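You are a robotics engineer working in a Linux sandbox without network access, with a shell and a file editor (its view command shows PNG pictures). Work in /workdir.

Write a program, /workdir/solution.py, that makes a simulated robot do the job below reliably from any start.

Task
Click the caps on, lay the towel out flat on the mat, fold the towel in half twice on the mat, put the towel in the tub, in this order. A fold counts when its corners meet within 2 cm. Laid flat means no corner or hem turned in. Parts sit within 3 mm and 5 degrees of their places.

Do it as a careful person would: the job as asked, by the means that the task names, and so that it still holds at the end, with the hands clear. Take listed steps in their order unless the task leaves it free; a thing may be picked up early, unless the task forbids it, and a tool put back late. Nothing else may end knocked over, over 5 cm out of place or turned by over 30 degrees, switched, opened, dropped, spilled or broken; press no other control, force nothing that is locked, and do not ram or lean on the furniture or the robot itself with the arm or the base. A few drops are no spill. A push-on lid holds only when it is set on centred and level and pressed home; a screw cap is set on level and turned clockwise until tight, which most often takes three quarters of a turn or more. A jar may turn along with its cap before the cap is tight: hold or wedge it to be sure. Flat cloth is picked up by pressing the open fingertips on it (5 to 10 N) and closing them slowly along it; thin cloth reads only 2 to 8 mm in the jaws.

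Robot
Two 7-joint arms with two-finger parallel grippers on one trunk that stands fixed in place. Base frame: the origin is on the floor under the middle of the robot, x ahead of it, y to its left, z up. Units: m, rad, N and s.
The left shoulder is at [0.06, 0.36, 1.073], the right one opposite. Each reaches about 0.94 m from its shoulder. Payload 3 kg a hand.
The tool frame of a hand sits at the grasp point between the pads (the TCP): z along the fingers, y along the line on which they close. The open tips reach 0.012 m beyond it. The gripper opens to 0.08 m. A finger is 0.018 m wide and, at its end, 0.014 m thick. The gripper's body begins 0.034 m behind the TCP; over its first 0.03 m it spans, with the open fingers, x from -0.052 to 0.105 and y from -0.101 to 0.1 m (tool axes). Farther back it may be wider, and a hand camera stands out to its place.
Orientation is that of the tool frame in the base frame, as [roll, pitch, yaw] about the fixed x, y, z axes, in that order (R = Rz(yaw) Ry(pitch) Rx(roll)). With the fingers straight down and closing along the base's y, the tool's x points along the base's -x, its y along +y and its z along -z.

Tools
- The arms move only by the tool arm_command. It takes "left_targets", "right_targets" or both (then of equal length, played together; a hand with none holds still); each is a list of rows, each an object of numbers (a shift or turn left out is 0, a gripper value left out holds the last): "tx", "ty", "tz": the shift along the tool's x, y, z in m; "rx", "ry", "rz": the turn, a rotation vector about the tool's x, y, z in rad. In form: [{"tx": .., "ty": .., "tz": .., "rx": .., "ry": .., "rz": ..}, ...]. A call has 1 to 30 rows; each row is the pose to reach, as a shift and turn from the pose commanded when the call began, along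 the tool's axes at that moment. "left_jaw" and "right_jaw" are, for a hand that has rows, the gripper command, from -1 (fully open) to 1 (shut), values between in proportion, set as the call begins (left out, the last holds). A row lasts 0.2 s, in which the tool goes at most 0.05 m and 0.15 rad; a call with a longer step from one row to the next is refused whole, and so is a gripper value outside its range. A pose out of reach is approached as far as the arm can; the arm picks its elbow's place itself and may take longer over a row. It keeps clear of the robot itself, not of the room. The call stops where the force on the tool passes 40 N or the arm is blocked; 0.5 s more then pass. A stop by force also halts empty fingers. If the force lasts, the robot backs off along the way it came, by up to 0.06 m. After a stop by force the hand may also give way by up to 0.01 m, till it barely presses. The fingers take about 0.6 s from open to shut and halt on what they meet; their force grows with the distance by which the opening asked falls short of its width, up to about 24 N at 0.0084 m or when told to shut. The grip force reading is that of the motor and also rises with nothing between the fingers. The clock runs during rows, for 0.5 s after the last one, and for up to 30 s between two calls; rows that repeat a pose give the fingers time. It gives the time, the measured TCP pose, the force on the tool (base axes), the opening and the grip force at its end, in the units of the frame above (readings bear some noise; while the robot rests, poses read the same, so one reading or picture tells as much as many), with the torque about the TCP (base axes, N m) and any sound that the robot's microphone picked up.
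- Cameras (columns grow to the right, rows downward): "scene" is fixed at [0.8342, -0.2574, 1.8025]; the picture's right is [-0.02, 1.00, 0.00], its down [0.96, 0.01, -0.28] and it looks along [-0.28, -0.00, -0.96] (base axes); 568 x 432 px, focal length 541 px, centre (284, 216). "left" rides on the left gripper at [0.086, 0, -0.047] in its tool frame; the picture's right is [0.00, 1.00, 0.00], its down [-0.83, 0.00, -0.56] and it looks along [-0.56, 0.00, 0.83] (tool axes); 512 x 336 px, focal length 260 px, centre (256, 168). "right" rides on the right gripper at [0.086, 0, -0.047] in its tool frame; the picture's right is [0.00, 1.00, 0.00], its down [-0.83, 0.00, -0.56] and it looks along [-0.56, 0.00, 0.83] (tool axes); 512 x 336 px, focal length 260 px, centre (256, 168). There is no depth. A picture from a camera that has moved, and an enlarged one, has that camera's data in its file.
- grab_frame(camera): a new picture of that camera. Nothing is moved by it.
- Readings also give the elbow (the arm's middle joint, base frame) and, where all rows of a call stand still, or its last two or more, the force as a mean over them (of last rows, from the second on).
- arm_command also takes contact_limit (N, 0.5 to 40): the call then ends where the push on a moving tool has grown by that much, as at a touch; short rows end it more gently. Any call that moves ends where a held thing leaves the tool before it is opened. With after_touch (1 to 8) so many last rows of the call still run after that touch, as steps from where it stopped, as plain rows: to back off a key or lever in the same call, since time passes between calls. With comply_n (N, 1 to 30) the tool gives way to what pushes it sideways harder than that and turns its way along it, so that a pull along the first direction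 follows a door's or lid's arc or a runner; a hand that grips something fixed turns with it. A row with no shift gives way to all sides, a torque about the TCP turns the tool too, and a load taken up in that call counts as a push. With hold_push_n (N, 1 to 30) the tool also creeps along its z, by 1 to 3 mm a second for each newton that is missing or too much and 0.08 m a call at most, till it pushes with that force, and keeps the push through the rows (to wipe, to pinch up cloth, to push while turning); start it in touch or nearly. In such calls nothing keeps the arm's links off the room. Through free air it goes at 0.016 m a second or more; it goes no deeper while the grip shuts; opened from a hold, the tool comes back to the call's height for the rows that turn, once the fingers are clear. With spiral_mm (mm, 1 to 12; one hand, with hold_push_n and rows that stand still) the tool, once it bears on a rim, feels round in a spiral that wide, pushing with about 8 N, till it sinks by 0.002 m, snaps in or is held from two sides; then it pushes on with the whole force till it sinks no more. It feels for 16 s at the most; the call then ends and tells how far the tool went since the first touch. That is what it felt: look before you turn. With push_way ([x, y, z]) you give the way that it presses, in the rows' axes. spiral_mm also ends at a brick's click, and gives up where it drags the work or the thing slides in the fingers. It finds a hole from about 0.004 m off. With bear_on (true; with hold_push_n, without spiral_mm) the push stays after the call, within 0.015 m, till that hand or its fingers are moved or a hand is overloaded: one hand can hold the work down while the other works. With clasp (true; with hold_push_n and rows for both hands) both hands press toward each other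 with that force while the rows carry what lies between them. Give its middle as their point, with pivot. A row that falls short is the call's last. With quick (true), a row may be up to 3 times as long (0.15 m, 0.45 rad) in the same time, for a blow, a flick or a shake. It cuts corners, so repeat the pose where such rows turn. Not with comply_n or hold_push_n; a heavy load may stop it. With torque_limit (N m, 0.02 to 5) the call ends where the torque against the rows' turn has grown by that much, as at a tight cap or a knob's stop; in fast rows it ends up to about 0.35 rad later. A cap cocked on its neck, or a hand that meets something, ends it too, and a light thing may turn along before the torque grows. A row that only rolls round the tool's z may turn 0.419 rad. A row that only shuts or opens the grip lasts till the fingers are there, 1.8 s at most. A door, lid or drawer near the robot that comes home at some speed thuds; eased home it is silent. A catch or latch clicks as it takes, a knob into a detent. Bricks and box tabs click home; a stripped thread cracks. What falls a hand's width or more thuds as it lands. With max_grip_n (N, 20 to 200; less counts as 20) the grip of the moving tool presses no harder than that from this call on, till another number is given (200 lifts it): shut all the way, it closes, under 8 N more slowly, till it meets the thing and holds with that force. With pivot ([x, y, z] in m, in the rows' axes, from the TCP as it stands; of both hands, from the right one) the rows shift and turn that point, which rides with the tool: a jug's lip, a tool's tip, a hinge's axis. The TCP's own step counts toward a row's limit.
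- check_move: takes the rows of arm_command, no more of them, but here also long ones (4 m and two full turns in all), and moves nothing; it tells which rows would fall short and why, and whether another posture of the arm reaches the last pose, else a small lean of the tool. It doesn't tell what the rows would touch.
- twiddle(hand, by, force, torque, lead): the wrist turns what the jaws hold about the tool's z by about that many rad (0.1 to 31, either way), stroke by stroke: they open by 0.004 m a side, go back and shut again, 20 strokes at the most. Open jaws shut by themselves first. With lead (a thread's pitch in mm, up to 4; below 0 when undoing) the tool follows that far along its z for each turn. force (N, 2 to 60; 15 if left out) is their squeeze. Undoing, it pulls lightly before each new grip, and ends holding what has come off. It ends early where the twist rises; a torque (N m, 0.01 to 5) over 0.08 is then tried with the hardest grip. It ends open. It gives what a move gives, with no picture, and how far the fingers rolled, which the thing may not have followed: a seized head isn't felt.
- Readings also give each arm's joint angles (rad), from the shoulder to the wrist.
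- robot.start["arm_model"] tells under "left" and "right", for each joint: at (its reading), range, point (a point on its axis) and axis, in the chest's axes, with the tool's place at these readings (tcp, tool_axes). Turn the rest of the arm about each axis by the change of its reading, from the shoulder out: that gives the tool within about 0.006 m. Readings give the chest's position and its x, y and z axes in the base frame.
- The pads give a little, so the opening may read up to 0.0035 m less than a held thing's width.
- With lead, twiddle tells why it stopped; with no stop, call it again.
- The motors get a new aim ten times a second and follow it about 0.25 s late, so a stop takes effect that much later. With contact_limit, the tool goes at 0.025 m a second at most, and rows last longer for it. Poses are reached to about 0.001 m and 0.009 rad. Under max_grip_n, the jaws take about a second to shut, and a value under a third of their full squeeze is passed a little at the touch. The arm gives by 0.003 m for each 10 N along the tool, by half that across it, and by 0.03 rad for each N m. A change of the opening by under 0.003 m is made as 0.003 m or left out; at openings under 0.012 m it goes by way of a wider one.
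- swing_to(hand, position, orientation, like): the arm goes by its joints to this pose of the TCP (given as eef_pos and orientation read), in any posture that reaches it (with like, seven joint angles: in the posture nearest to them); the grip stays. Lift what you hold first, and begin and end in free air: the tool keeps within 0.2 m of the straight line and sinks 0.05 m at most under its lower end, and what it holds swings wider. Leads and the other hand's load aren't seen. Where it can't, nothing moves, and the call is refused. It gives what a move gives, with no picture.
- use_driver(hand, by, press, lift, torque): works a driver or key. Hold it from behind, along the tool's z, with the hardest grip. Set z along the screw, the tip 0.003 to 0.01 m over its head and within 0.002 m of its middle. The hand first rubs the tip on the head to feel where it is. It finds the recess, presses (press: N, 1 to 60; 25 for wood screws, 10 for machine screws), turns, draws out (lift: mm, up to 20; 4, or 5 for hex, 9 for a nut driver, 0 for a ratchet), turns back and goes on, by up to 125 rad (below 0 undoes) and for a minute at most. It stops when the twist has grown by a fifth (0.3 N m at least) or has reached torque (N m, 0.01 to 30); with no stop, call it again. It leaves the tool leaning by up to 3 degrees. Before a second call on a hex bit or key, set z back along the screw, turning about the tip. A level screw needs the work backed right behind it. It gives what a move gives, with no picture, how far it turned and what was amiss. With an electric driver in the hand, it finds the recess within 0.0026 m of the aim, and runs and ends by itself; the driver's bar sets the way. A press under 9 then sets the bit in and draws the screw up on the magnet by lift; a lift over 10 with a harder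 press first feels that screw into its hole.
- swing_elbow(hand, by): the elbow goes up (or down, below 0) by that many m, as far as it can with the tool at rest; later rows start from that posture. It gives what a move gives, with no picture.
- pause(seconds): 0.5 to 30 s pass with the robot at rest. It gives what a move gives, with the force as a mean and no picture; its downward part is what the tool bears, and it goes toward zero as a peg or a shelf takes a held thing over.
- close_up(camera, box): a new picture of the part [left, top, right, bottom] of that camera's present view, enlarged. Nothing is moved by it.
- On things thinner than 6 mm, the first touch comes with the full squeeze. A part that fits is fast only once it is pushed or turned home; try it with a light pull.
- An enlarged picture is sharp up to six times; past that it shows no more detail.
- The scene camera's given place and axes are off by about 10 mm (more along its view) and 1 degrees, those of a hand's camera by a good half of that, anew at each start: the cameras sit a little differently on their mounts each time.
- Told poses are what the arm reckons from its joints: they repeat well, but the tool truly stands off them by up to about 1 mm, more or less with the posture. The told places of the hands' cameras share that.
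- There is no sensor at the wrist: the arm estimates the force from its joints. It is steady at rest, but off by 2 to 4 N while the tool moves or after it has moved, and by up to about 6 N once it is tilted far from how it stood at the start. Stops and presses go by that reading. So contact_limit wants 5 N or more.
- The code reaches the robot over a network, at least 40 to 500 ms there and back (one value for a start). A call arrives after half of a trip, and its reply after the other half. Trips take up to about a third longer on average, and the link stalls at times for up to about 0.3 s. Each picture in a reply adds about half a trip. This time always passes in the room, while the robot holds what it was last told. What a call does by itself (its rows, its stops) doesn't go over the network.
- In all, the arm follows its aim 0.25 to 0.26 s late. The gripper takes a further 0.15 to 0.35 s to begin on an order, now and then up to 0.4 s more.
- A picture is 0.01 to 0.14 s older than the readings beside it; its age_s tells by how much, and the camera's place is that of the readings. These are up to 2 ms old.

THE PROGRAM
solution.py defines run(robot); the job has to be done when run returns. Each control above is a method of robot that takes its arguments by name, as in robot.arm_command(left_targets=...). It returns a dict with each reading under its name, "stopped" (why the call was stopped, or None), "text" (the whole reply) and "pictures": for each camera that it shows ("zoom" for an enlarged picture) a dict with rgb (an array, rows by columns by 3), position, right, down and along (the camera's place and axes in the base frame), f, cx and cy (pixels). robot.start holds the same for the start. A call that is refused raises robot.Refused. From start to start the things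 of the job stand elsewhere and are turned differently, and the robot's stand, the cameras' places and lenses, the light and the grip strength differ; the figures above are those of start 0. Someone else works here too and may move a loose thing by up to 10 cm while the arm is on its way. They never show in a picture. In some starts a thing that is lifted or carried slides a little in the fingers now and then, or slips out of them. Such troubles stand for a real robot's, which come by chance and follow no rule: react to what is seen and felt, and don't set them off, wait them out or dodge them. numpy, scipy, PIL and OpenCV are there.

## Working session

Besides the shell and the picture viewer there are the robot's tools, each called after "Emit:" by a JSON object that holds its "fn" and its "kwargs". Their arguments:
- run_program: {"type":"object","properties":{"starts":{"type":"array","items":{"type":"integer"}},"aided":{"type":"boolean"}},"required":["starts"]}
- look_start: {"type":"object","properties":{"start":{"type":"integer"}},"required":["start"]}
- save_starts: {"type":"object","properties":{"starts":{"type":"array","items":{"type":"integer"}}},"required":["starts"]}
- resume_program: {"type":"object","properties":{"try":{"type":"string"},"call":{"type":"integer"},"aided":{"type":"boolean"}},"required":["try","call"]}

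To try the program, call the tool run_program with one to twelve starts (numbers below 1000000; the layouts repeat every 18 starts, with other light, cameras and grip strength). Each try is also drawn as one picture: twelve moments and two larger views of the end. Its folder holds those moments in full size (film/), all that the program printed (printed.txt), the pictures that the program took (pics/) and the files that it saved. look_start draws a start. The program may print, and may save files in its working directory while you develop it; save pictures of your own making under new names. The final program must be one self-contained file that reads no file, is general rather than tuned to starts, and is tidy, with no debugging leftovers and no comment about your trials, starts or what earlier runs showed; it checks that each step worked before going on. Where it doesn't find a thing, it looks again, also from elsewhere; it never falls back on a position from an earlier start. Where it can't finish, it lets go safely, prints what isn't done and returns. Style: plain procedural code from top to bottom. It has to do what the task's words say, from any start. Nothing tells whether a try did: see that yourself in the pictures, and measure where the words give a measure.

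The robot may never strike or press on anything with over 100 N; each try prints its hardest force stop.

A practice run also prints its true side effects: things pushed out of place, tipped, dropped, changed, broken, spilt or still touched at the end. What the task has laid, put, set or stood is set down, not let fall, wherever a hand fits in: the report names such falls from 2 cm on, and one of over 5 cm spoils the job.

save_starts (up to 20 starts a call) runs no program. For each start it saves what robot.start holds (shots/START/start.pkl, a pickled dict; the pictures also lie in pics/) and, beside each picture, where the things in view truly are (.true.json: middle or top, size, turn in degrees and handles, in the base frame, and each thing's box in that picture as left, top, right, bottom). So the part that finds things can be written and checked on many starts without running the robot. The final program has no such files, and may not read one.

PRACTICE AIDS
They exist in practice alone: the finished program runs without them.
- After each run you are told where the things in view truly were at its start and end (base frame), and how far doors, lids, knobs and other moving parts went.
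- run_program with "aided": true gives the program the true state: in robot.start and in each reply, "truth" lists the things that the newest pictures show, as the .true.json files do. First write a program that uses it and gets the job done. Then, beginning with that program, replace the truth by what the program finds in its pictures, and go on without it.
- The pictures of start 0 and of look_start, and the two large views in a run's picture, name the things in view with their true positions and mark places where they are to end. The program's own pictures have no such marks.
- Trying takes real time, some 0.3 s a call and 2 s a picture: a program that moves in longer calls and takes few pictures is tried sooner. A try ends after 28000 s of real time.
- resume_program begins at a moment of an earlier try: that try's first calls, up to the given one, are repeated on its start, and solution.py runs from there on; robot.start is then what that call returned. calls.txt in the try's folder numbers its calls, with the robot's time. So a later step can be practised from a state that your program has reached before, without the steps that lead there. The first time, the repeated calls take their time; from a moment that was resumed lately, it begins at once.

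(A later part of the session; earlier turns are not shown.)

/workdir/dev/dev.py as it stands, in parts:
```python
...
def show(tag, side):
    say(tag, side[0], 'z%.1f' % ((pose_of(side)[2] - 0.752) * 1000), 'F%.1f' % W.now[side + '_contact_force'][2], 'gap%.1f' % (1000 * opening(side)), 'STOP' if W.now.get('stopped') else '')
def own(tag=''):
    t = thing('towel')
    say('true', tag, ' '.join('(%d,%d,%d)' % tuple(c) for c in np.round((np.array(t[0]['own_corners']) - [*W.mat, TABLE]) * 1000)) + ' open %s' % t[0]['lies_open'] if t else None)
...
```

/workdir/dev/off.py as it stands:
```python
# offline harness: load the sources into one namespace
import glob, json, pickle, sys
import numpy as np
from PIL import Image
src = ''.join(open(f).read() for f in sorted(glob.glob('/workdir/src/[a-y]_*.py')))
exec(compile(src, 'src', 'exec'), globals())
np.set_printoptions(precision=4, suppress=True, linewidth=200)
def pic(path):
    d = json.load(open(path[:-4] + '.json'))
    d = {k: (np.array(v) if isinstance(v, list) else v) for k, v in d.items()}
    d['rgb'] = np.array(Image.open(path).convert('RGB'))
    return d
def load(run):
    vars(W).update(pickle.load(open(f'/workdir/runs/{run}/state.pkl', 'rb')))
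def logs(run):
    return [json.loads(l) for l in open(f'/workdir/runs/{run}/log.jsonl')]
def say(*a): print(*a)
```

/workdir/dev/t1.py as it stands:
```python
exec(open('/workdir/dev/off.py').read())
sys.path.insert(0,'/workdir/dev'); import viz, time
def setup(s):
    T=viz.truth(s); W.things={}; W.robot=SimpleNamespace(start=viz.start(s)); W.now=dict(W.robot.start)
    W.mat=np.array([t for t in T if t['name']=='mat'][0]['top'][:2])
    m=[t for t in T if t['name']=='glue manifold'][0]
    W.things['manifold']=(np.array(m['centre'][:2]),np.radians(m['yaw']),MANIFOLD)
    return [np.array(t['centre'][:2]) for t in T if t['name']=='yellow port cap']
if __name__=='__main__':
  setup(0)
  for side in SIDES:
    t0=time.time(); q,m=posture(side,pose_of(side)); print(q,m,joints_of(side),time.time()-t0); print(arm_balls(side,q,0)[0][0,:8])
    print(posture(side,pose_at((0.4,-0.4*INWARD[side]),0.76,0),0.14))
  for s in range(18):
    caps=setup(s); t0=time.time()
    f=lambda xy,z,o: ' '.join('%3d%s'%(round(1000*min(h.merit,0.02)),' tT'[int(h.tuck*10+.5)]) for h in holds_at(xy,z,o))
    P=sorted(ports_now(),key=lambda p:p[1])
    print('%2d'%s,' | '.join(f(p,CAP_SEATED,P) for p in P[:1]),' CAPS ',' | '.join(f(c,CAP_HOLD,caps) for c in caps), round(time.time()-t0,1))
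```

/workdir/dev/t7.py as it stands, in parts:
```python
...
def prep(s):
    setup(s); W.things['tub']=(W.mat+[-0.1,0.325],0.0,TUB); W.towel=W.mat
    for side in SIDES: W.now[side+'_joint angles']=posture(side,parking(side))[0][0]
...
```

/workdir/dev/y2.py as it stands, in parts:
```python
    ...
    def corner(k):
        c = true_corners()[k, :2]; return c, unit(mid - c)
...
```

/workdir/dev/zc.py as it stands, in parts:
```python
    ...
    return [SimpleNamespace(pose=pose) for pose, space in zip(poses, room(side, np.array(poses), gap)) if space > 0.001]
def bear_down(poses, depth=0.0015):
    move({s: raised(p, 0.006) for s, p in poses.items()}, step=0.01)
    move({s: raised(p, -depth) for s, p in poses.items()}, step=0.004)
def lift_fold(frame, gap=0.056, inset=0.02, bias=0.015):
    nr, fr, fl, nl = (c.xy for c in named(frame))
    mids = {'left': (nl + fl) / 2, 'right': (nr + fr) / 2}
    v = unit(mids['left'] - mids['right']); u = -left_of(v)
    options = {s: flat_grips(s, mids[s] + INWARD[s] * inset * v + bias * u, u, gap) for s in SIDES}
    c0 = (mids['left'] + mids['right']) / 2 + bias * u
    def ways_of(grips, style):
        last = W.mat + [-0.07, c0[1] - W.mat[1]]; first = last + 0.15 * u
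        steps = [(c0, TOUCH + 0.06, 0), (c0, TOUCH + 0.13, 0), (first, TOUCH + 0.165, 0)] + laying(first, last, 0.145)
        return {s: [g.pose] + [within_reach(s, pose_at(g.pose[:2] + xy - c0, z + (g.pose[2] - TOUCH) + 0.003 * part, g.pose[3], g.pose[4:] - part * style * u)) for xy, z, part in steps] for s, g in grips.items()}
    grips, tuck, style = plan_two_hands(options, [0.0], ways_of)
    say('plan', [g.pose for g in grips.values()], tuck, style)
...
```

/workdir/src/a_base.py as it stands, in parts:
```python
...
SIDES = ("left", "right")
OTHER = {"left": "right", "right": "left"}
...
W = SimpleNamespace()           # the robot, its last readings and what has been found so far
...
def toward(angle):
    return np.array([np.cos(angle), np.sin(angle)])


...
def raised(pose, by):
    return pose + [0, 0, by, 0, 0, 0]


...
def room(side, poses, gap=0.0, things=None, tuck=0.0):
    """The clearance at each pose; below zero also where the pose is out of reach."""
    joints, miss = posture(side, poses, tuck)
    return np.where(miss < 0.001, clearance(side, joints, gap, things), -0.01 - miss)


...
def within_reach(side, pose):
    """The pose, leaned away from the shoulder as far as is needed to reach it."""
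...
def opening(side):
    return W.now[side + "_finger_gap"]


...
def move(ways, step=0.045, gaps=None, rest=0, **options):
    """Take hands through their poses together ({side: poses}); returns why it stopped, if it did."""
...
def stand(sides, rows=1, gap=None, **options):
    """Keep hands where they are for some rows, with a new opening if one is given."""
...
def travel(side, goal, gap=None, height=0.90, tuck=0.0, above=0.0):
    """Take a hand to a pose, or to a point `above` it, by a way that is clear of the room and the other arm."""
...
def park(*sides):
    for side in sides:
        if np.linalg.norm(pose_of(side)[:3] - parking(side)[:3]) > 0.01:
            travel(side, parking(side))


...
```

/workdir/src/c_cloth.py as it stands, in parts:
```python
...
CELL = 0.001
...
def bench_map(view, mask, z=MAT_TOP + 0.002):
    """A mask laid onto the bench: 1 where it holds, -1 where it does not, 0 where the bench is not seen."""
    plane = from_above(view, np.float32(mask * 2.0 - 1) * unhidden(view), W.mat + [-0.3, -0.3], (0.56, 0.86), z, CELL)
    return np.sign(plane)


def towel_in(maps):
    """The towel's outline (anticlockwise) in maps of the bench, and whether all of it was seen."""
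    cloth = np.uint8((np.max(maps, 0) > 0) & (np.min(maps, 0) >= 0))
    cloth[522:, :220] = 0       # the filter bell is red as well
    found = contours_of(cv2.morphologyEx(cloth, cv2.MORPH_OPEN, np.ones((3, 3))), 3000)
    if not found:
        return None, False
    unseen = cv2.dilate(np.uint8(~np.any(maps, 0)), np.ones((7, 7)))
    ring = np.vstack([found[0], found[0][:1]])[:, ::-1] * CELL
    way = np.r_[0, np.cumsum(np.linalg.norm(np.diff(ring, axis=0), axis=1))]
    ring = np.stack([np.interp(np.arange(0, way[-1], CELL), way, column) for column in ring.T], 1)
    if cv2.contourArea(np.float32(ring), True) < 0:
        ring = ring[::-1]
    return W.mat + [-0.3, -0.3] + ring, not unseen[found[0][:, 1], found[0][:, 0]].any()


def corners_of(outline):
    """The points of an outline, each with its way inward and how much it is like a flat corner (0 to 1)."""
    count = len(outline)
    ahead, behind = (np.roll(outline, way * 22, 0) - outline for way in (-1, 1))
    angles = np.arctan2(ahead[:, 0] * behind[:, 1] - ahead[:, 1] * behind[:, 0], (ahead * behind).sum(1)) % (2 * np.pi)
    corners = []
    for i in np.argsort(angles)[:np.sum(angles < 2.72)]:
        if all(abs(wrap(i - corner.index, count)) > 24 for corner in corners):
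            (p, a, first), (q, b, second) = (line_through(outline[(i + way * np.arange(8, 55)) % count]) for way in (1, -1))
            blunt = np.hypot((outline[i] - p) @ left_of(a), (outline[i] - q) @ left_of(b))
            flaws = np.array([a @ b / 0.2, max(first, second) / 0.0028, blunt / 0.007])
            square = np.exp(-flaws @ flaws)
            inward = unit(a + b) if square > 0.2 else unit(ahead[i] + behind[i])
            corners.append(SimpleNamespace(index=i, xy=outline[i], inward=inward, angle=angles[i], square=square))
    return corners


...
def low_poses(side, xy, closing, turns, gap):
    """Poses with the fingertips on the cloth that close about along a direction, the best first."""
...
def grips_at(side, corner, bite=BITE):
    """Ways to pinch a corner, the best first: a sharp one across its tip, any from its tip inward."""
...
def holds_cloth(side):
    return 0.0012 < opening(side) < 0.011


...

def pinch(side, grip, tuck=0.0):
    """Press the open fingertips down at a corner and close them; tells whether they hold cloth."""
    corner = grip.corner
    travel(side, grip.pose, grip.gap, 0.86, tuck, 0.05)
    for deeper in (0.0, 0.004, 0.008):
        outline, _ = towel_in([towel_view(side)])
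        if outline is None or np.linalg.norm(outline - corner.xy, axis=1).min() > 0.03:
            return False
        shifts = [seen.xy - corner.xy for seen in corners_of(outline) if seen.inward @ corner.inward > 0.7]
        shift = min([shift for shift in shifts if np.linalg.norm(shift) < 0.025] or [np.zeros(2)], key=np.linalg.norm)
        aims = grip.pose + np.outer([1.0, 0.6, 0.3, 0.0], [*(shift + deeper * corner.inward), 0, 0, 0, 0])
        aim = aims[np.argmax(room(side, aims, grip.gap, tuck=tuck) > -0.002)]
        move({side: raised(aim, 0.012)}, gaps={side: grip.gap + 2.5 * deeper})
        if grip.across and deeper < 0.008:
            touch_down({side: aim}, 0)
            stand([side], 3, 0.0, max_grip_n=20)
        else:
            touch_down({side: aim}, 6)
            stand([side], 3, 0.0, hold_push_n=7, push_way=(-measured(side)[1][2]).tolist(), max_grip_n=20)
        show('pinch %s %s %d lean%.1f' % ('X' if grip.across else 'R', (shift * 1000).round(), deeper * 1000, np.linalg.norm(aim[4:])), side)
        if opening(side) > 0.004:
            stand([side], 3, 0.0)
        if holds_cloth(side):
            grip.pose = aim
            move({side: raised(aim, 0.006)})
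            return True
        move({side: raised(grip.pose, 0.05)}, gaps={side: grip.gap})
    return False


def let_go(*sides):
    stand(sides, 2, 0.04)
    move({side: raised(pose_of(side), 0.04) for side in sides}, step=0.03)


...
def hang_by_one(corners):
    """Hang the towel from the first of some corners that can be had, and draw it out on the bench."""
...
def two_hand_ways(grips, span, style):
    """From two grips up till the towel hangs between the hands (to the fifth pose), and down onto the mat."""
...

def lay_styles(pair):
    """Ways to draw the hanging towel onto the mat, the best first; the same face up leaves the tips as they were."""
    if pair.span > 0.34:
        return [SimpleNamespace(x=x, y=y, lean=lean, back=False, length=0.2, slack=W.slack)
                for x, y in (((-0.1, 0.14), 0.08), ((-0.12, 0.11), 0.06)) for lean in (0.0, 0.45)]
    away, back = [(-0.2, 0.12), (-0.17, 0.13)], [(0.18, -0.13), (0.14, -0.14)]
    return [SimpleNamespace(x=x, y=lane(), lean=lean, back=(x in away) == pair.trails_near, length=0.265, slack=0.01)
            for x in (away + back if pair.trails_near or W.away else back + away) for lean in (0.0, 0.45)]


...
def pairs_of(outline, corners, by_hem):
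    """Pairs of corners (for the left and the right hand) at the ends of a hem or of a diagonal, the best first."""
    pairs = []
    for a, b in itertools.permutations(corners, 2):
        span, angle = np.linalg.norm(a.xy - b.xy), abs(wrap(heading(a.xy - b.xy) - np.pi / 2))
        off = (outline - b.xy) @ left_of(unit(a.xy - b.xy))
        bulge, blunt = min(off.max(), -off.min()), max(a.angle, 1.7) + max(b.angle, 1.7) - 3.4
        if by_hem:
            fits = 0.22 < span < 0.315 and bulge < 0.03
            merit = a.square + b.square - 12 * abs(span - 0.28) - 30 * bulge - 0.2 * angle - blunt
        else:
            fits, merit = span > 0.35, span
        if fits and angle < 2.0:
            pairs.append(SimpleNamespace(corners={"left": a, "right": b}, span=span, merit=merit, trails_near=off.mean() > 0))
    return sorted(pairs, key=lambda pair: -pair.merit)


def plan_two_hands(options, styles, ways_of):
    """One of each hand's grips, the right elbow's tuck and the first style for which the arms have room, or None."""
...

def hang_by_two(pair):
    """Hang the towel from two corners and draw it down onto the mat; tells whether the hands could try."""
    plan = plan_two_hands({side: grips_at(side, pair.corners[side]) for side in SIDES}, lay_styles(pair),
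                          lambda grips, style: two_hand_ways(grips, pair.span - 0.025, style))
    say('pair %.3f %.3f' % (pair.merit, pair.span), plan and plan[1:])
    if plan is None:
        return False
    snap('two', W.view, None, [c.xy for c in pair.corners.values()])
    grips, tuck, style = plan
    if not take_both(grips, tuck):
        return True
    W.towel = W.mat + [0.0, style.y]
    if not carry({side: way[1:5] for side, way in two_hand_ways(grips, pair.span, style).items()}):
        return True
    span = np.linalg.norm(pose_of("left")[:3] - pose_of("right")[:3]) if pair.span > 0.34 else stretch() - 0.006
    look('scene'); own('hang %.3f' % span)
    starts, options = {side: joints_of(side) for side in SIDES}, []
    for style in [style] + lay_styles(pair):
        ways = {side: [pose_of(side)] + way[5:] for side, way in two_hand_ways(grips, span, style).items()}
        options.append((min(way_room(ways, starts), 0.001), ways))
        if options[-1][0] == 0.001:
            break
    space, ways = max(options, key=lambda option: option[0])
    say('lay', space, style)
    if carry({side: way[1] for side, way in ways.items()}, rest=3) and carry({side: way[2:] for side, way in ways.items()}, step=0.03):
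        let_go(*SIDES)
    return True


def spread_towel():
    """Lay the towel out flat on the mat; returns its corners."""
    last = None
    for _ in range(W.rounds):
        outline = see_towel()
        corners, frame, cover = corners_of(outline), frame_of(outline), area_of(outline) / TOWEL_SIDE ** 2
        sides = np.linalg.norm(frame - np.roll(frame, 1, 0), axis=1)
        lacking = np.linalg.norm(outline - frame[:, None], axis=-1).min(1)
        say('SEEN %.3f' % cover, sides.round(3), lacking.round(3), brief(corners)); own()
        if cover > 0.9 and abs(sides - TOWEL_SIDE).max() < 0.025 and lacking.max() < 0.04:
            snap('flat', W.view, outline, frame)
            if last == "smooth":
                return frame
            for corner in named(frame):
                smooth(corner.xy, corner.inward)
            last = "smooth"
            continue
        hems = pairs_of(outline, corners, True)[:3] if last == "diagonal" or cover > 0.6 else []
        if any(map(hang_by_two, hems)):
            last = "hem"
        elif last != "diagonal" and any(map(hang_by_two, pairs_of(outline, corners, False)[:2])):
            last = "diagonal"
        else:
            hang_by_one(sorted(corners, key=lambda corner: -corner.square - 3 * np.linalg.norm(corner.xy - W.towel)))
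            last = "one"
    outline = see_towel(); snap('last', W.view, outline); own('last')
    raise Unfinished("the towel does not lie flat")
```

View /workdir/pics/m1.png

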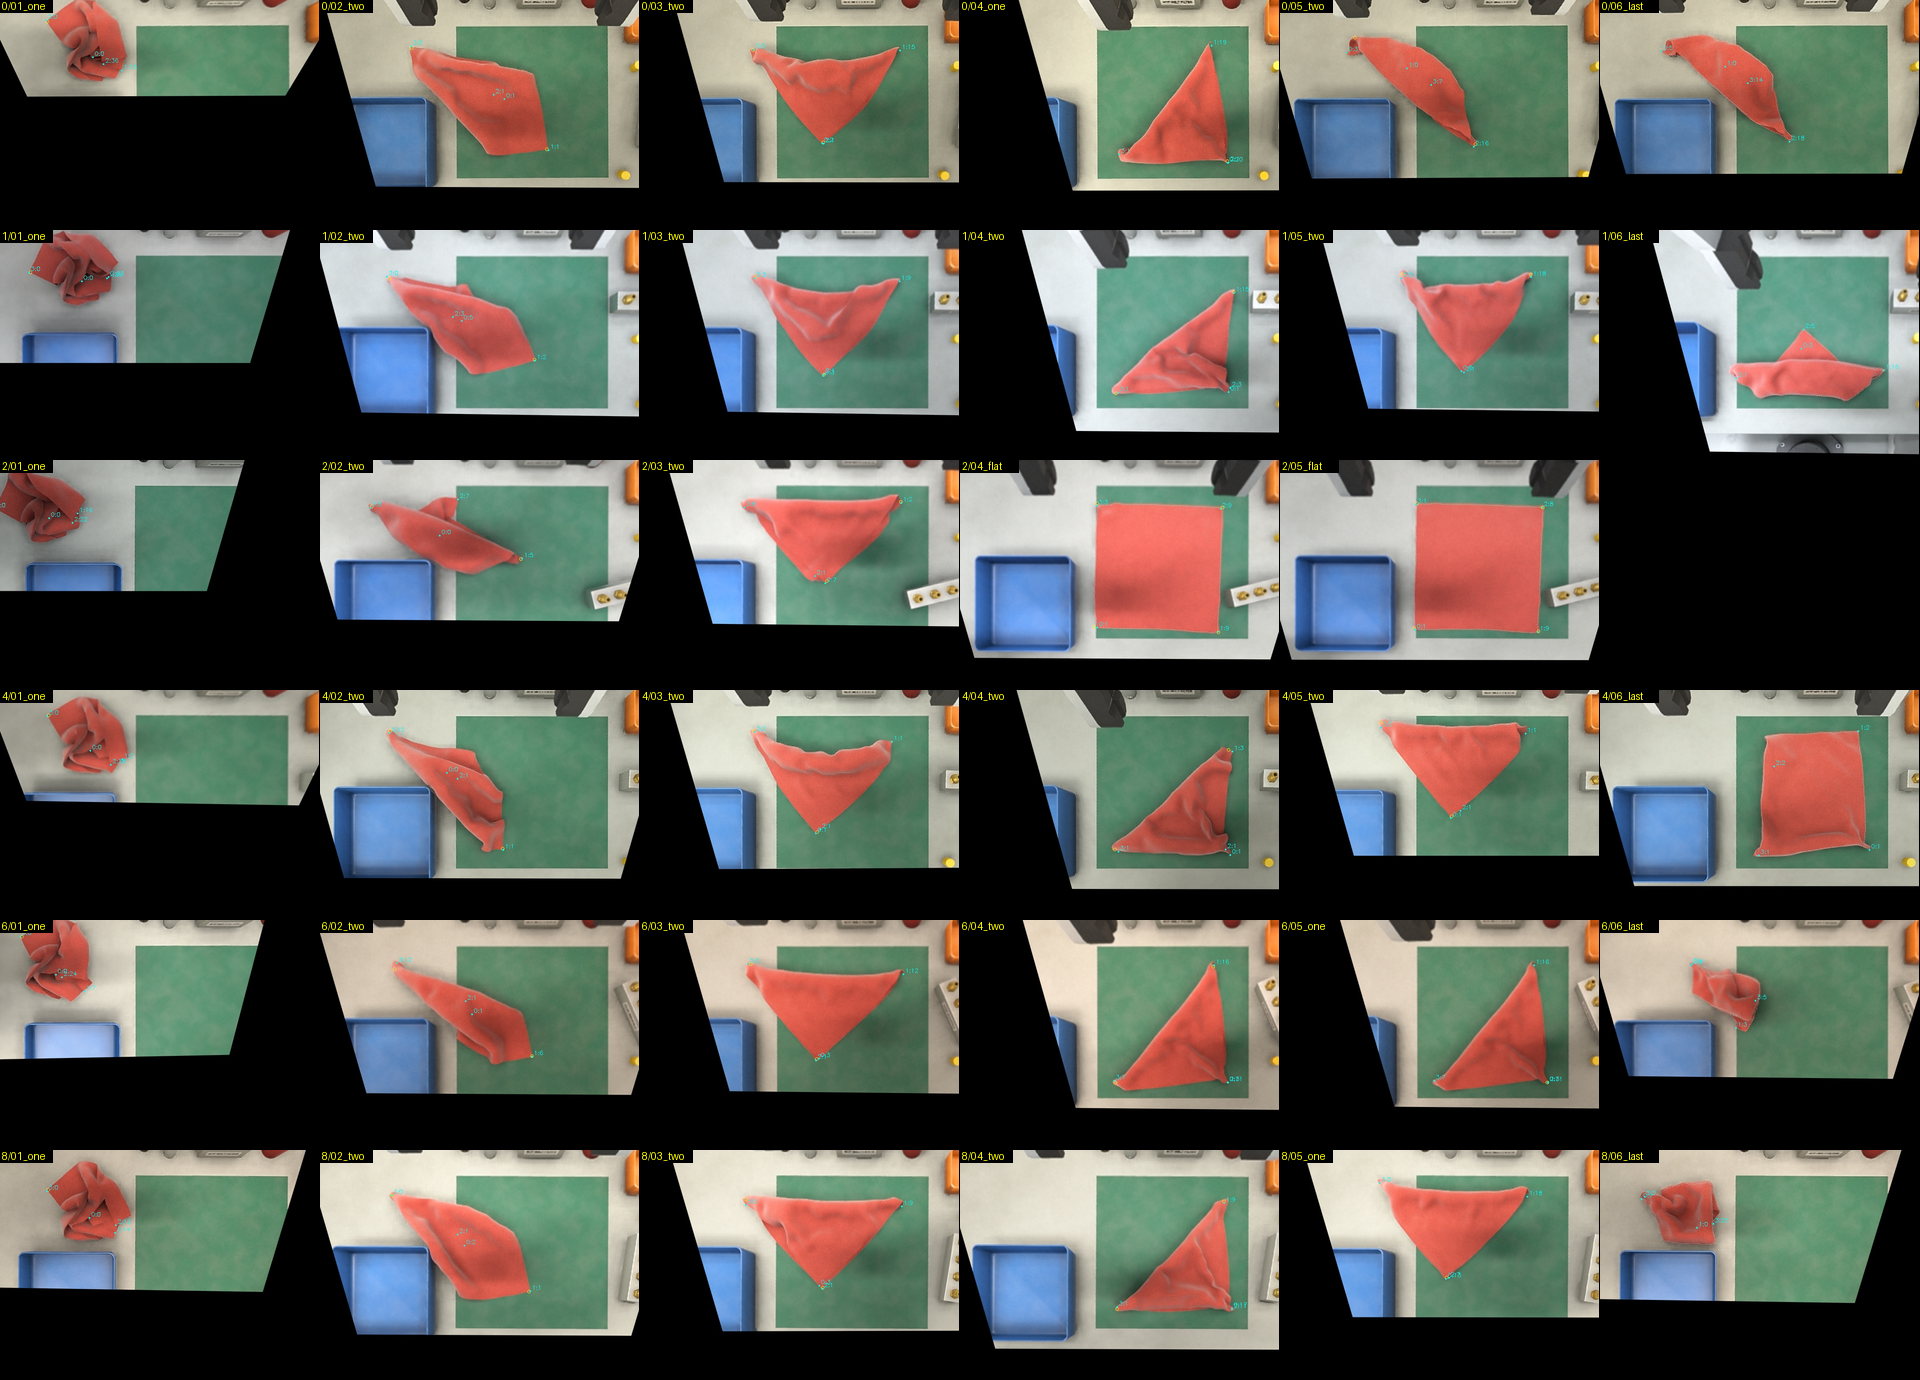

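View /workdir/pics/m.png

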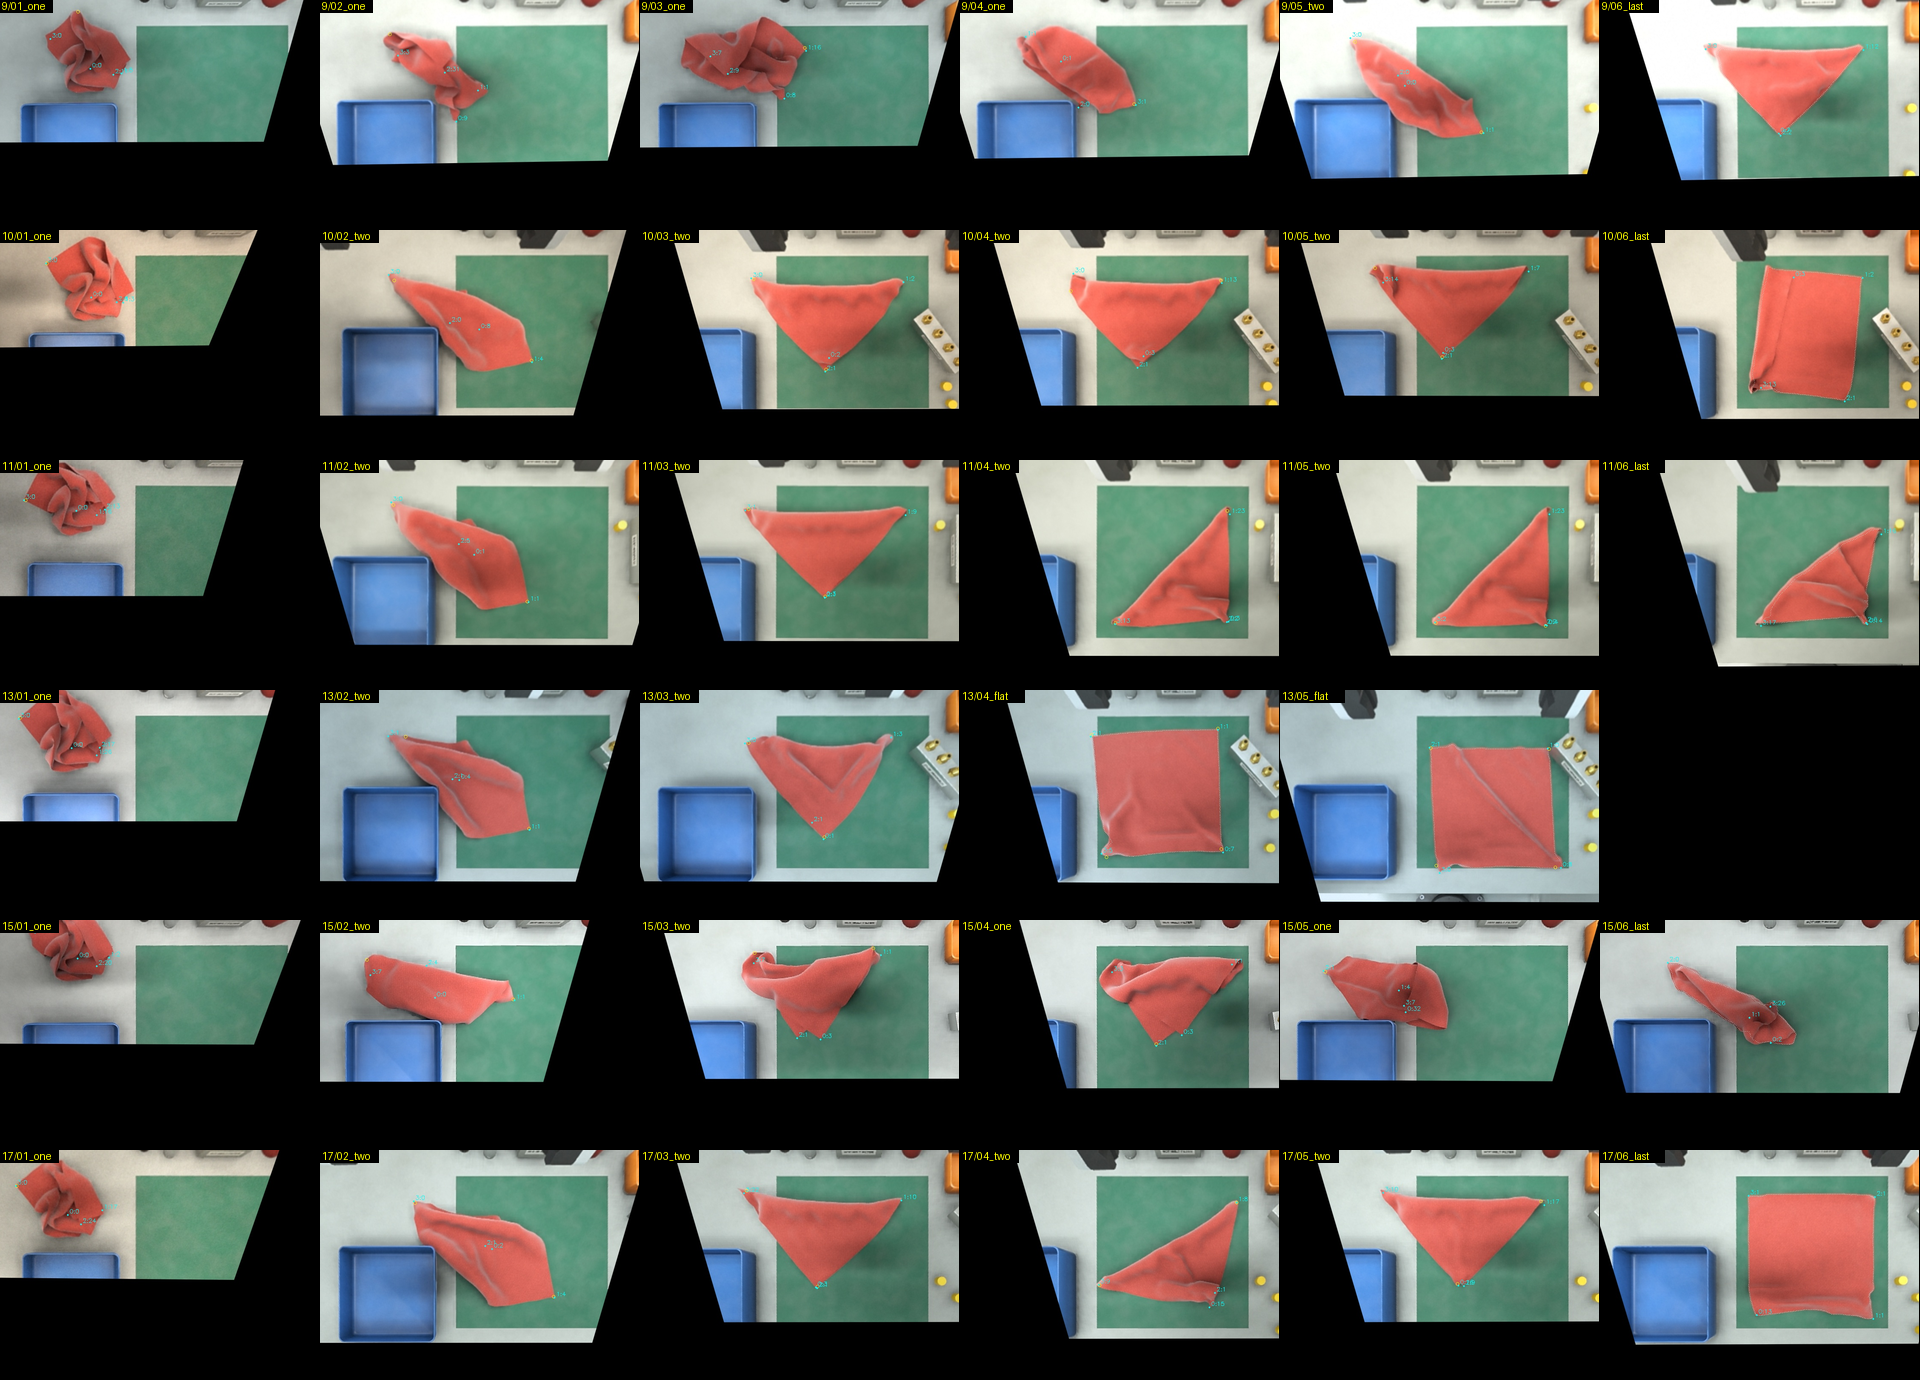

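```bash
cd /workdir; for s in 2 13 17 4 10; do echo == $s; grep -v "POSTURE" runs/044_start$s/notes.txt | sed 's/^\[\([0-9]*\) [0-9]*s\]/\1/; s/  */ /g; s/\b0\.\([0-9]\)/.\1/g; s/ length.*//' | grep -v SEEN | tail -11 | cut -c1-110; done; grep -h "ODD\|FAILED" runs/044_start*/notes.txt | cut -c1-120; grep -h "pinch " runs/044_start*/notes.txt | awk '{print $4, $NF, $(NF-2)}' | sort | awk '{printf "%s %s %s|", $1,$2,$3}' | sed 's/gap//g'
```

```text
== 2
46 true hang .324 (10,66,96) (0,-120,262) (32,87,76) (10,244,262) open .2
46 lay .001 <x=(-.12,.11) y=.06 lean=0 back=F
59 true (-49,65,8) (140,-114,3) (-32,89,2) (129,255,9) open .47
59 pair -1.586 .255 (0,<x=(.18,-.13) y=.033 lean=0 back=T
67 pinch R [-2. 5.] 0 lean0.2 l z4.6 F7.6 gap10.8 
76 pinch X [ -6. -18.] 0 lean0.0 r z1.2 F1.5 gap1.7 
80 true hang .280 (2,161,324) (-1,-111,324) (9,-103,50) (-2,178,46) open .06
80 lay -.0015 <x=(-.17,.13) y=.033 lean=.45 back=F
96 true (-153,178,2) (-163,-106,10) (126,-112,10) (133,179,4) open .99
96 no smoothing way
123 true (-158,183,2) (-163,-106,10) (129,-116,9) (136,181,2) open 1.0
== 13
46 pinch X [-3. 2.] 0 lean0.0 r z1.2 F-.6 gap2.4 
49 true hang .289 (5,73,39) (2,-98,259) (-5,97,62) (6,244,223) open .24
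49 lay .001 <x=(-.12,.11) y=.06 lean=0 back=F
65 true (-110,69,2) (129,-90,4) (-71,96,2) (115,254,1) open .5
65 pair .055 .284 (0,<x=(.18,-.13) y=.02361 lean=0 back=T
73 pinch X [0. 8.] 0 lean0.0 l z0.4 F-.1 gap2.4 
81 pinch X [-1. 3.] 0 lean0.0 r z1.5 F-.7 gap2.4 
85 true hang .274 (-1,-122,331) (0,-109,58) (-3,185,68) (0,177,321) open .12
85 lay .001 <x=(.18,-.13) y=.02361 lean=0 back=T
98 true (-141,-118,8) (147,-106,2) (131,193,2) (-144,168,6) open .94
131 true (-177,-160,9) (103,-129,1) (105,149,2) (-189,125,1) open .92
== 17
113 pinch X [ 2. -6.] 0 lean0.0 r z1.4 F1.4 gap1.8 
116 true hang .327 (-78,75,92) (-1,-118,268) (-10,68,61) (2,247,266) open .31
116 lay .001 <x=(-.12,.11) y=.06 lean=0 back=F
129 true (-78,81,17) (111,-121,18) (-79,68,10) (140,258,11) open .47
129 pair -1.013 .277 (0,<x=(.18,-.13) y=0 lean=0 back=T
137 pinch R [-4. 8.] 0 lean0.4 l z5.5 F6.6 gap1.8 
145 pinch X [-18. -6.] 0 lean0.0 r z1.3 F2.3 gap2.5 
149 true hang .265 (-1,128,334) (0,-145,322) (4,-158,73) (-6,134,55) open .1
149 lay .001 <x=(.18,-.13) y=0 lean=0 back=T
165 true last (-147,132,14) (-156,-142,2) (130,-146,2) (133,151,2) open .92
165 UNFINISHED the towel does not lie flat
== 4
108 pinch X [ -3. -10.] 0 lean0.0 r z1.7 F0.0 gap2.5 
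111 true hang .305 (-64,99,73) (-1,-79,255) (-26,74,64) (0,243,246) open .28
111 lay .001 <x=(-.1,.14) y=.08 lean=0 back=F
125 true (-61,98,2) (137,-78,2) (-44,75,2) (151,262,1) open .48
125 pair .195 .276 (0,<x=(.18,-.13) y=0 lean=0 back=T
133 pinch X [2. 3.] 0 lean0.0 l z0.3 F0.4 gap3.1 
141 pinch X [1. 5.] 0 lean0.0 r z3.2 F4.5 gap2.5 
145 true hang .253 (0,-140,316) (-17,-86,64) (-39,105,97) (7,124,319) open .14
145 lay .001 <x=(.18,-.13) y=0 lean=0 back=T
161 true last (-136,-134,2) (143,-108,3) (60,90,3) (-149,126,2) open .76
161 UNFINISHED the towel does not lie flat
== 10
133 true (-48,117,4) (143,-84,8) (-62,120,2) (117,258,15) open .48
133 pair .170 .289 None
133 pair .014 .262 (0,<x=(.18,-.13) y=.01775 lean=0 back=T
141 pinch R [0. 0.] 0 lean0.2 l z3.3 F7.7 gap3.2 
149 pinch X [0. 0.] 0 lean0.0 r z2.8 F4.9 gap0.0 
155 pinch X [0. 0.] 4 lean0.0 r z3.1 F0.7 gap0.0 
161 pinch X [0. 0.] 8 lean0.0 r z2.7 F9.3 gap1.8 
165 true hang .233 (18,50,91) (12,-105,78) (-20,-85,318) (-1,143,324) open .12
165 lay .001 <x=(.18,-.13) y=.01775 lean=0 back=T
178 true last (129,45,4) (128,-117,3) (-162,-75,2) (-130,122,14) open .77
178 UNFINISHED the towel does not lie flat
[123 208s] ODD row 1 (right hand): the force on the tool passed its limit at 40 
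[144 241s] ODD row 1 (left hand): the held thing left the tool; the commanded p 
[90 154s] ODD row 1 (right hand): the force on the tool passed its limit at 40 
[84 169s] ODD row 16 (left hand): the force on the tool passed its limit at 40 
[84 174s] CARRY FAILED stopped in row 16 (left hand): the force on the tool passed its limit at 40 N (the readings are f
[35 67s] ODD row 1 (left hand): the force on the tool passed its limit at 40  
R STOP F1.7|R 1.8 z5.5|R 10.1 z3.7|R 10.8 z4.6|R 2.2 z3.1|R 2.4 z3.7|R 2.4 z6.9|R 2.5 z4.6|R 2.7 z1.7|R 3.0 z2.3|R 3.0 z2.9|R 3.2 z3.3|X STOP F-0.7|X STOP F0.5|X STOP F1.6|X 0.0 z0.5|X 0.0 z1.0|X 0.0 z1.6|X 0.0 z1.6|X 0.0 z2.8|X 0.0 z3.1|X 0.3 z1.1|X 0.7 z4.1|X 0.7 z4.1|X 1.3 z1.5|X 1.5 z1.0|X 1.5 z1.2|X 1.5 z1.4|X 1.7 z1.2|X 1.8 z0.4|X 1.8 z1.4|X 1.8 z2.7|X 1.8 z3.6|X 1.9 z1.2|X 1.9 z1.2|X 1.9 z1.5|X 10.7 z0.8|X 11.0 z4.9|X 11.5 z0.4|X 2.0 z0.0|X 2.0 z1.7|X 2.0 z1.8|X 2.1 z3.1|X 2.2 z0.3|X 2.2 z0.6|X 2.2 z1.7|X 2.2 z2.8|X 2.3 z0.3|X 2.3 z0.4|X 2.3 z0.5|X 2.3 z1.8|X 2.4 z0.4|X 2.4 z0.4|X 2.4 z0.6|X 2.4 z1.2|X 2.4 z1.2|X 2.4 z1.3|X 2.4 z1.5|X 2.4 z1.7|X 2.4 z1.8|X 2.4 z1.8|X 2.4 z2.0|X 2.4 z2.2|X 2.4 z2.7|X 2.5 z0.3|X 2.5 z0.3|X 2.5 z0.4|X 2.5 z0.5|X 2.5 z1.3|X 2.5 z1.6|X 2.5 z1.7|X 2.5 z1.7|X 2.5 z3.2|X 2.5 z4.2|X 2.6 z1.8|X 2.7 z0.4|X 2.7 z0.5|X 2.7 z1.6|X 2.7 z3.4|X 2.8 z0.9|X 2.9 z0.6|X 2.9 z0.7|X 2.9 z2.1|X 3.0 z1.7|X 3.1 z0.3|X 3.2 z1.4|X 3.2 z2.1|X 3.2 z2.2|X 3.4 z0.6|X 3.4 z1.2|X 3.4 z1.8|X 3.4 z1.8|X 3.4 z2.0|X 3.7 z1.5|X 4.0 z1.6|X 4.0 z3.4|X 4.3 z3.5|X 4.4 z1.6|X 4.6 z5.3|
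```

```bash
cd /workdir; cat dev/t7.py dev/t9.py
```

```text
exec(open('/workdir/dev/t1.py').read().split("if __name__")[0])
NAMES=['wall','counter','cthings','press','leaflet','bell','fbase','stem','news','burnt','ret','tray']
def worst(side, joints, gap):
    centres, radii = arm_balls(side, joints, gap)
    out=[]
    for b,n in zip(BENCH,NAMES):
        g=np.array([box_gap(centres[:,k:k+1]-[*W.mat,0], radii[k:k+1], b[None]) for k in range(len(radii))])
        k,r=np.unravel_index(g.argmin(),g.shape); out.append((round(g.min(),3),n,int(k),int(r)))
    g=((centres[...,2]-radii)[:,:-6]-TABLE+0.004).T; k,r=np.unravel_index(g.argmin(),g.shape); out.append((round(g.min(),3),'table',int(k),int(r)))
    for n,(middle,yaw,boxes) in W.things.items():
        turn = Rotation.from_rotvec([0, 0, yaw]).as_matrix()
        c=(centres - [*middle, 0]) @ turn
        g=np.array([box_gap(c[:,k:k+1], radii[k:k+1], boxes) for k in range(len(radii))])
        k,r=np.unravel_index(g.argmin(),g.shape); out.append((round(g.min(),3),n,int(k),int(r)))
    return [(float(a),b,c,d) for a,b,c,d in sorted(out)[:3] if a<0.01]
def explain(ways, starts):
    paths={}
    for side, way in ways.items():
        path = [starts[side][None]]; misses=[]
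        for start, end in zip(way, way[1:]):
            leg, miss = followed(side, path[-1][-1], start, end); misses.append(round(miss,3))
            path.append(leg[np.linspace(0, len(leg) - 1, 7, dtype=int)[1:]])
        paths[side] = np.vstack(path)
        print('   ',side, misses if max(misses)>0.002 else '', worst(side, paths[side], 0.03))
    if len(paths)==2:
        r=room_between(paths); print('    between',r.min().round(3),r.argmin())
def prep(s):
    setup(s); W.things['tub']=(W.mat+[-0.1,0.325],0.0,TUB); W.towel=W.mat
    for side in SIDES: W.now[side+'_joint angles']=posture(side,parking(side))[0][0]
C=lambda x,y,a: SimpleNamespace(xy=W.mat+[x,y],inward=toward(a),square=1)
if __name__=='__main__':
  for s in (1,4,0):
    prep(s)
    for name,a,b,hem in (('kite',C(0.12,0.39,-1.8),C(0.15,0.09,2.3),False),('near',C(-0.14,0.15,-0.78),C(-0.14,-0.135,0.78),True),('far',C(0.14,0.15,-2.36),C(0.14,-0.135,2.36),True)):
        print(s,name)
        for side,c in zip(SIDES,(a,b)):
            for half in (0.5,-0.5):
                xy=c.xy+0.016*c.inward
                yaw=in_yaw_range(side,xy,heading(c.inward)+half*np.pi)
                p=pose_at(xy,TOUCH,yaw); q,m=posture(side,p)
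                print('  ',side,round(yaw,2),m.round(3),q[0].round(2),worst(side,q,0.045))
exec(open('/workdir/dev/t7.py').read().split("if __name__=='__main__':\n  for s")[0])
src=open('/workdir/dev/z4.py').read()
src=src[src.index('def fold1'):src.index("    say('plan'")].replace("grips, tuck, style = plan_two_hands(options, [0], ways_of)","return options, ways_of")
exec(src)
prep(0)
options,ways_of=fold1(W.mat+np.array([(-.16,-.143),(.127,-.14),(.127,.14),(-.16,.148)]))
print(plan_two_hands(options,[0],ways_of))
for a in options['left']:
  for b in options['right']:
    g={'left':a,'right':b}; print(a.pose,b.pose)
    explain(ways_of(g,0),{s:posture(s,g[s].pose)[0][0] for s in SIDES})
```

```bash
cd /workdir; python3 - <<'E'
s = open('src/c_cloth.py').read()
def rep(a, b, n=1):
    global s
    assert s.count(a) == n, (a, s.count(a)); s = s.replace(a, b)
rep('''def pinch(side, grip, tuck=0.0):''', '''def bear_down(poses, depth=0.0015):
    """Lower the fingertips a little below poses ({side: pose}); the arm's give makes the force."""
    move({side: raised(pose, 0.006) for side, pose in poses.items()}, step=0.01)
    move({side: raised(pose, -depth) for side, pose in poses.items()}, step=0.004)


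def set_jaws(sides, gap, rows=2, **options):
    """Bring the fingers to an opening; a stop by force halts them, so they are told again."""
    for _ in range(3):
        if not stand(sides, rows, gap, **options)["stopped"]:
            break


def pinch(side, grip, tuck=0.0):''')
rep("            stand([side], 3, 0.0, max_grip_n=20)\n", "            set_jaws([side], 0.0, 3, max_grip_n=20)\n")
rep("return 0.0012 < opening(side) < 0.011", "return 0.0011 < opening(side) < 0.013")
rep("    stand(sides, 2, 0.04)\n", "    set_jaws(sides, 0.04)\n")
rep('''def lay_styles(pair):''', '''def peel(corner):
    """Pinch the upper of two layers behind a corner and carry it inward, so that the lower corner lies free."""
    for side in ("right", "left"):
        for pose in low_poses(side, corner.xy + 0.065 * corner.inward, corner.inward, (0.0, 0.5, -0.5, 1.57), 0.056)[:3]:
            way = [within_reach(side, pose + [*(ahead * corner.inward), up, 0, 0, 0]) for ahead, up in ((0.03, 0.04), (0.09, 0.03))]
            if room(side, np.array(way), 0.04).min() > 0.001:
                park(OTHER[side])
                travel(side, pose, 0.056, 0.86, above=0.03)
                bear_down({side: raised(pose, 0.0012)})
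                set_jaws([side], 0.0, max_grip_n=20); show('peel', side)
                move({side: way}, step=0.02)
                let_go(side); own('peeled')
                return


def lay_styles(pair):''')
rep('''        return [SimpleNamespace(x=x, y=y, lean=lean, back=False, length=0.2, slack=W.slack)''', '''        return [SimpleNamespace(x=x, y=y, lean=lean, back=0, length=0.2, slack=0.0)''')
rep('''back=(x in away) == pair.trails_near, length''', '''back=1 if (x in away) == pair.trails_near else W.back, length''')
rep('''            merit = a.square + b.square - 12 * abs(span - 0.28) - 30 * bulge - 0.2 * angle - blunt''', '''            merit = a.square + b.square - 12 * abs(span - 0.28) - 30 * bulge - blunt + (a.xy[0] < b.xy[0] - 0.1)''')
rep('''def hang_by_two(pair):''', '''def hang_by_two(pair, doubled=False):''')
rep('''    grips, tuck, style = plan
    if not take_both''', '''    grips, tuck, style = plan
    if doubled:
        peel(min(pair.corners.values(), key=lambda corner: corner.xy[0]))
    if not take_both''')
rep('''        if any(map(hang_by_two, hems)):''', '''        if any(hang_by_two(pair, last == "diagonal") for pair in hems):''')
rep('''            hang_by_one(sorted(corners, key=lambda corner: -corner.square - 3 * np.linalg.norm(corner.xy - W.towel)))''',
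 '''            start = W.mat + [0.12, 0.3] if last == "one" else W.towel
            hang_by_one(sorted(corners, key=lambda corner: -corner.square - 6 * np.linalg.norm(corner.xy - start) + 0.2 * abs(corner.angle - 1.57)))''')
rep('''np.arange(8, 55)''', '''np.arange(8, 45)''')
rep('''(0.56, 0.86), z, CELL)''', '''(0.62, 0.86), z, CELL)''')
rep('''    cloth[522:, :220] = 0 ''', '''    cloth[515:, :220] = 0 ''')
open('src/c_cloth.py', 'w').write(s)
E
cat > dev/t10.py <<'E'
exec(open('/workdir/dev/t7.py').read().split("C=lambda")[0])
import sys
C=lambda x,y,a,ang: SimpleNamespace(xy=W.mat+[x,y],inward=toward(a),square=float(ang>1.5),angle=ang)
W.away=1; W.back=-1
for s in map(int, sys.argv[1:]):
    prep(s); out=[]
    for name,a,b in (('apexC',C(-0.07,0.08,0,1.57),C(0.135,-0.11,2.0,0.9)),('Aapex',C(0.135,0.27,-2.0,0.9),C(-0.07,0.08,0,1.57))):
        pair=SimpleNamespace(corners={'left':a,'right':b},span=0.28,trails_near=False)
        plan=plan_two_hands({side: grips_at(side, pair.corners[side]) for side in SIDES}, lay_styles(pair), lambda grips, style: two_hand_ways(grips, pair.span - 0.025, style))
        out.append((name, plan and (''.join('RX'[g.across] for g in plan[0].values()),plan[1],plan[2].x,plan[2].lean)))
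    print(s,out,flush=True)
E
cat dev/t1.py | head -20; (python3 dev/t10.py 0 1 2 3 4 5 6 7 8 > /tmp/a.txt & python3 dev/t10.py 9 10 11 12 13 14 15 16 17 > /tmp/b.txt; wait); cat /tmp/a.txt /tmp/b.txt
```

```text
exec(open('/workdir/dev/off.py').read())
sys.path.insert(0,'/workdir/dev'); import viz, time
def setup(s):
    T=viz.truth(s); W.things={}; W.robot=SimpleNamespace(start=viz.start(s)); W.now=dict(W.robot.start)
    W.mat=np.array([t for t in T if t['name']=='mat'][0]['top'][:2])
    m=[t for t in T if t['name']=='glue manifold'][0]
    W.things['manifold']=(np.array(m['centre'][:2]),np.radians(m['yaw']),MANIFOLD)
    return [np.array(t['centre'][:2]) for t in T if t['name']=='yellow port cap']
if __name__=='__main__':
  setup(0)
  for side in SIDES:
    t0=time.time(); q,m=posture(side,pose_of(side)); print(q,m,joints_of(side),time.time()-t0); print(arm_balls(side,q,0)[0][0,:8])
    print(posture(side,pose_at((0.4,-0.4*INWARD[side]),0.76,0),0.14))
  for s in range(18):
    caps=setup(s); t0=time.time()
    f=lambda xy,z,o: ' '.join('%3d%s'%(round(1000*min(h.merit,0.02)),' tT'[int(h.tuck*10+.5)]) for h in holds_at(xy,z,o))
    P=sorted(ports_now(),key=lambda p:p[1])
    print('%2d'%s,' | '.join(f(p,CAP_SEATED,P) for p in P[:1]),' CAPS ',' | '.join(f(c,CAP_HOLD,caps) for c in caps), round(time.time()-t0,1))
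0 [('apexC', None), ('Aapex', ('XX', 0.0, (-0.2, 0.12), 0.0))]
1 [('apexC', None), ('Aapex', ('XX', 0.0, (0.18, -0.13), 0.0))]
2 [('apexC', None), ('Aapex', ('XX', 0.0, (-0.2, 0.12), 0.45))]
3 [('apexC', None), ('Aapex', ('XX', 0.0, (-0.2, 0.12), 0.45))]
4 [('apexC', None), ('Aapex', ('XX', 0.0, (-0.2, 0.12), 0.0))]
5 [('apexC', ('XR', 0.0, (-0.2, 0.12), 0.0)), ('Aapex', ('XX', 0.0, (-0.2, 0.12), 0.0))]
6 [('apexC', None), ('Aapex', ('XX', 0.0, (0.18, -0.13), 0.0))]
7 [('apexC', None), ('Aapex', ('XX', 0.0, (-0.2, 0.12), 0.0))]
8 [('apexC', None), ('Aapex', ('XX', 0.0, (-0.2, 0.12), 0.0))]
9 [('apexC', None), ('Aapex', ('XX', 0.0, (-0.2, 0.12), 0.0))]
10 [('apexC', None), ('Aapex', ('XX', 0.0, (0.18, -0.13), 0.0))]
11 [('apexC', None), ('Aapex', ('XX', 0.0, (-0.2, 0.12), 0.0))]
12 [('apexC', None), ('Aapex', ('XX', 0.0, (-0.2, 0.12), 0.0))]
13 [('apexC', None), ('Aapex', ('XX', 0.0, (0.18, -0.13), 0.0))]
14 [('apexC', None), ('Aapex', ('XX', 0.0, (-0.2, 0.12), 0.0))]
15 [('apexC', None), ('Aapex', ('XX', 0.0, (-0.2, 0.12), 0.0))]
16 [('apexC', None), ('Aapex', ('XX', 0.0, (-0.2, 0.12), 0.45))]
17 [('apexC', None), ('Aapex', ('XX', 0.0, (-0.2, 0.12), 0.0))]
```

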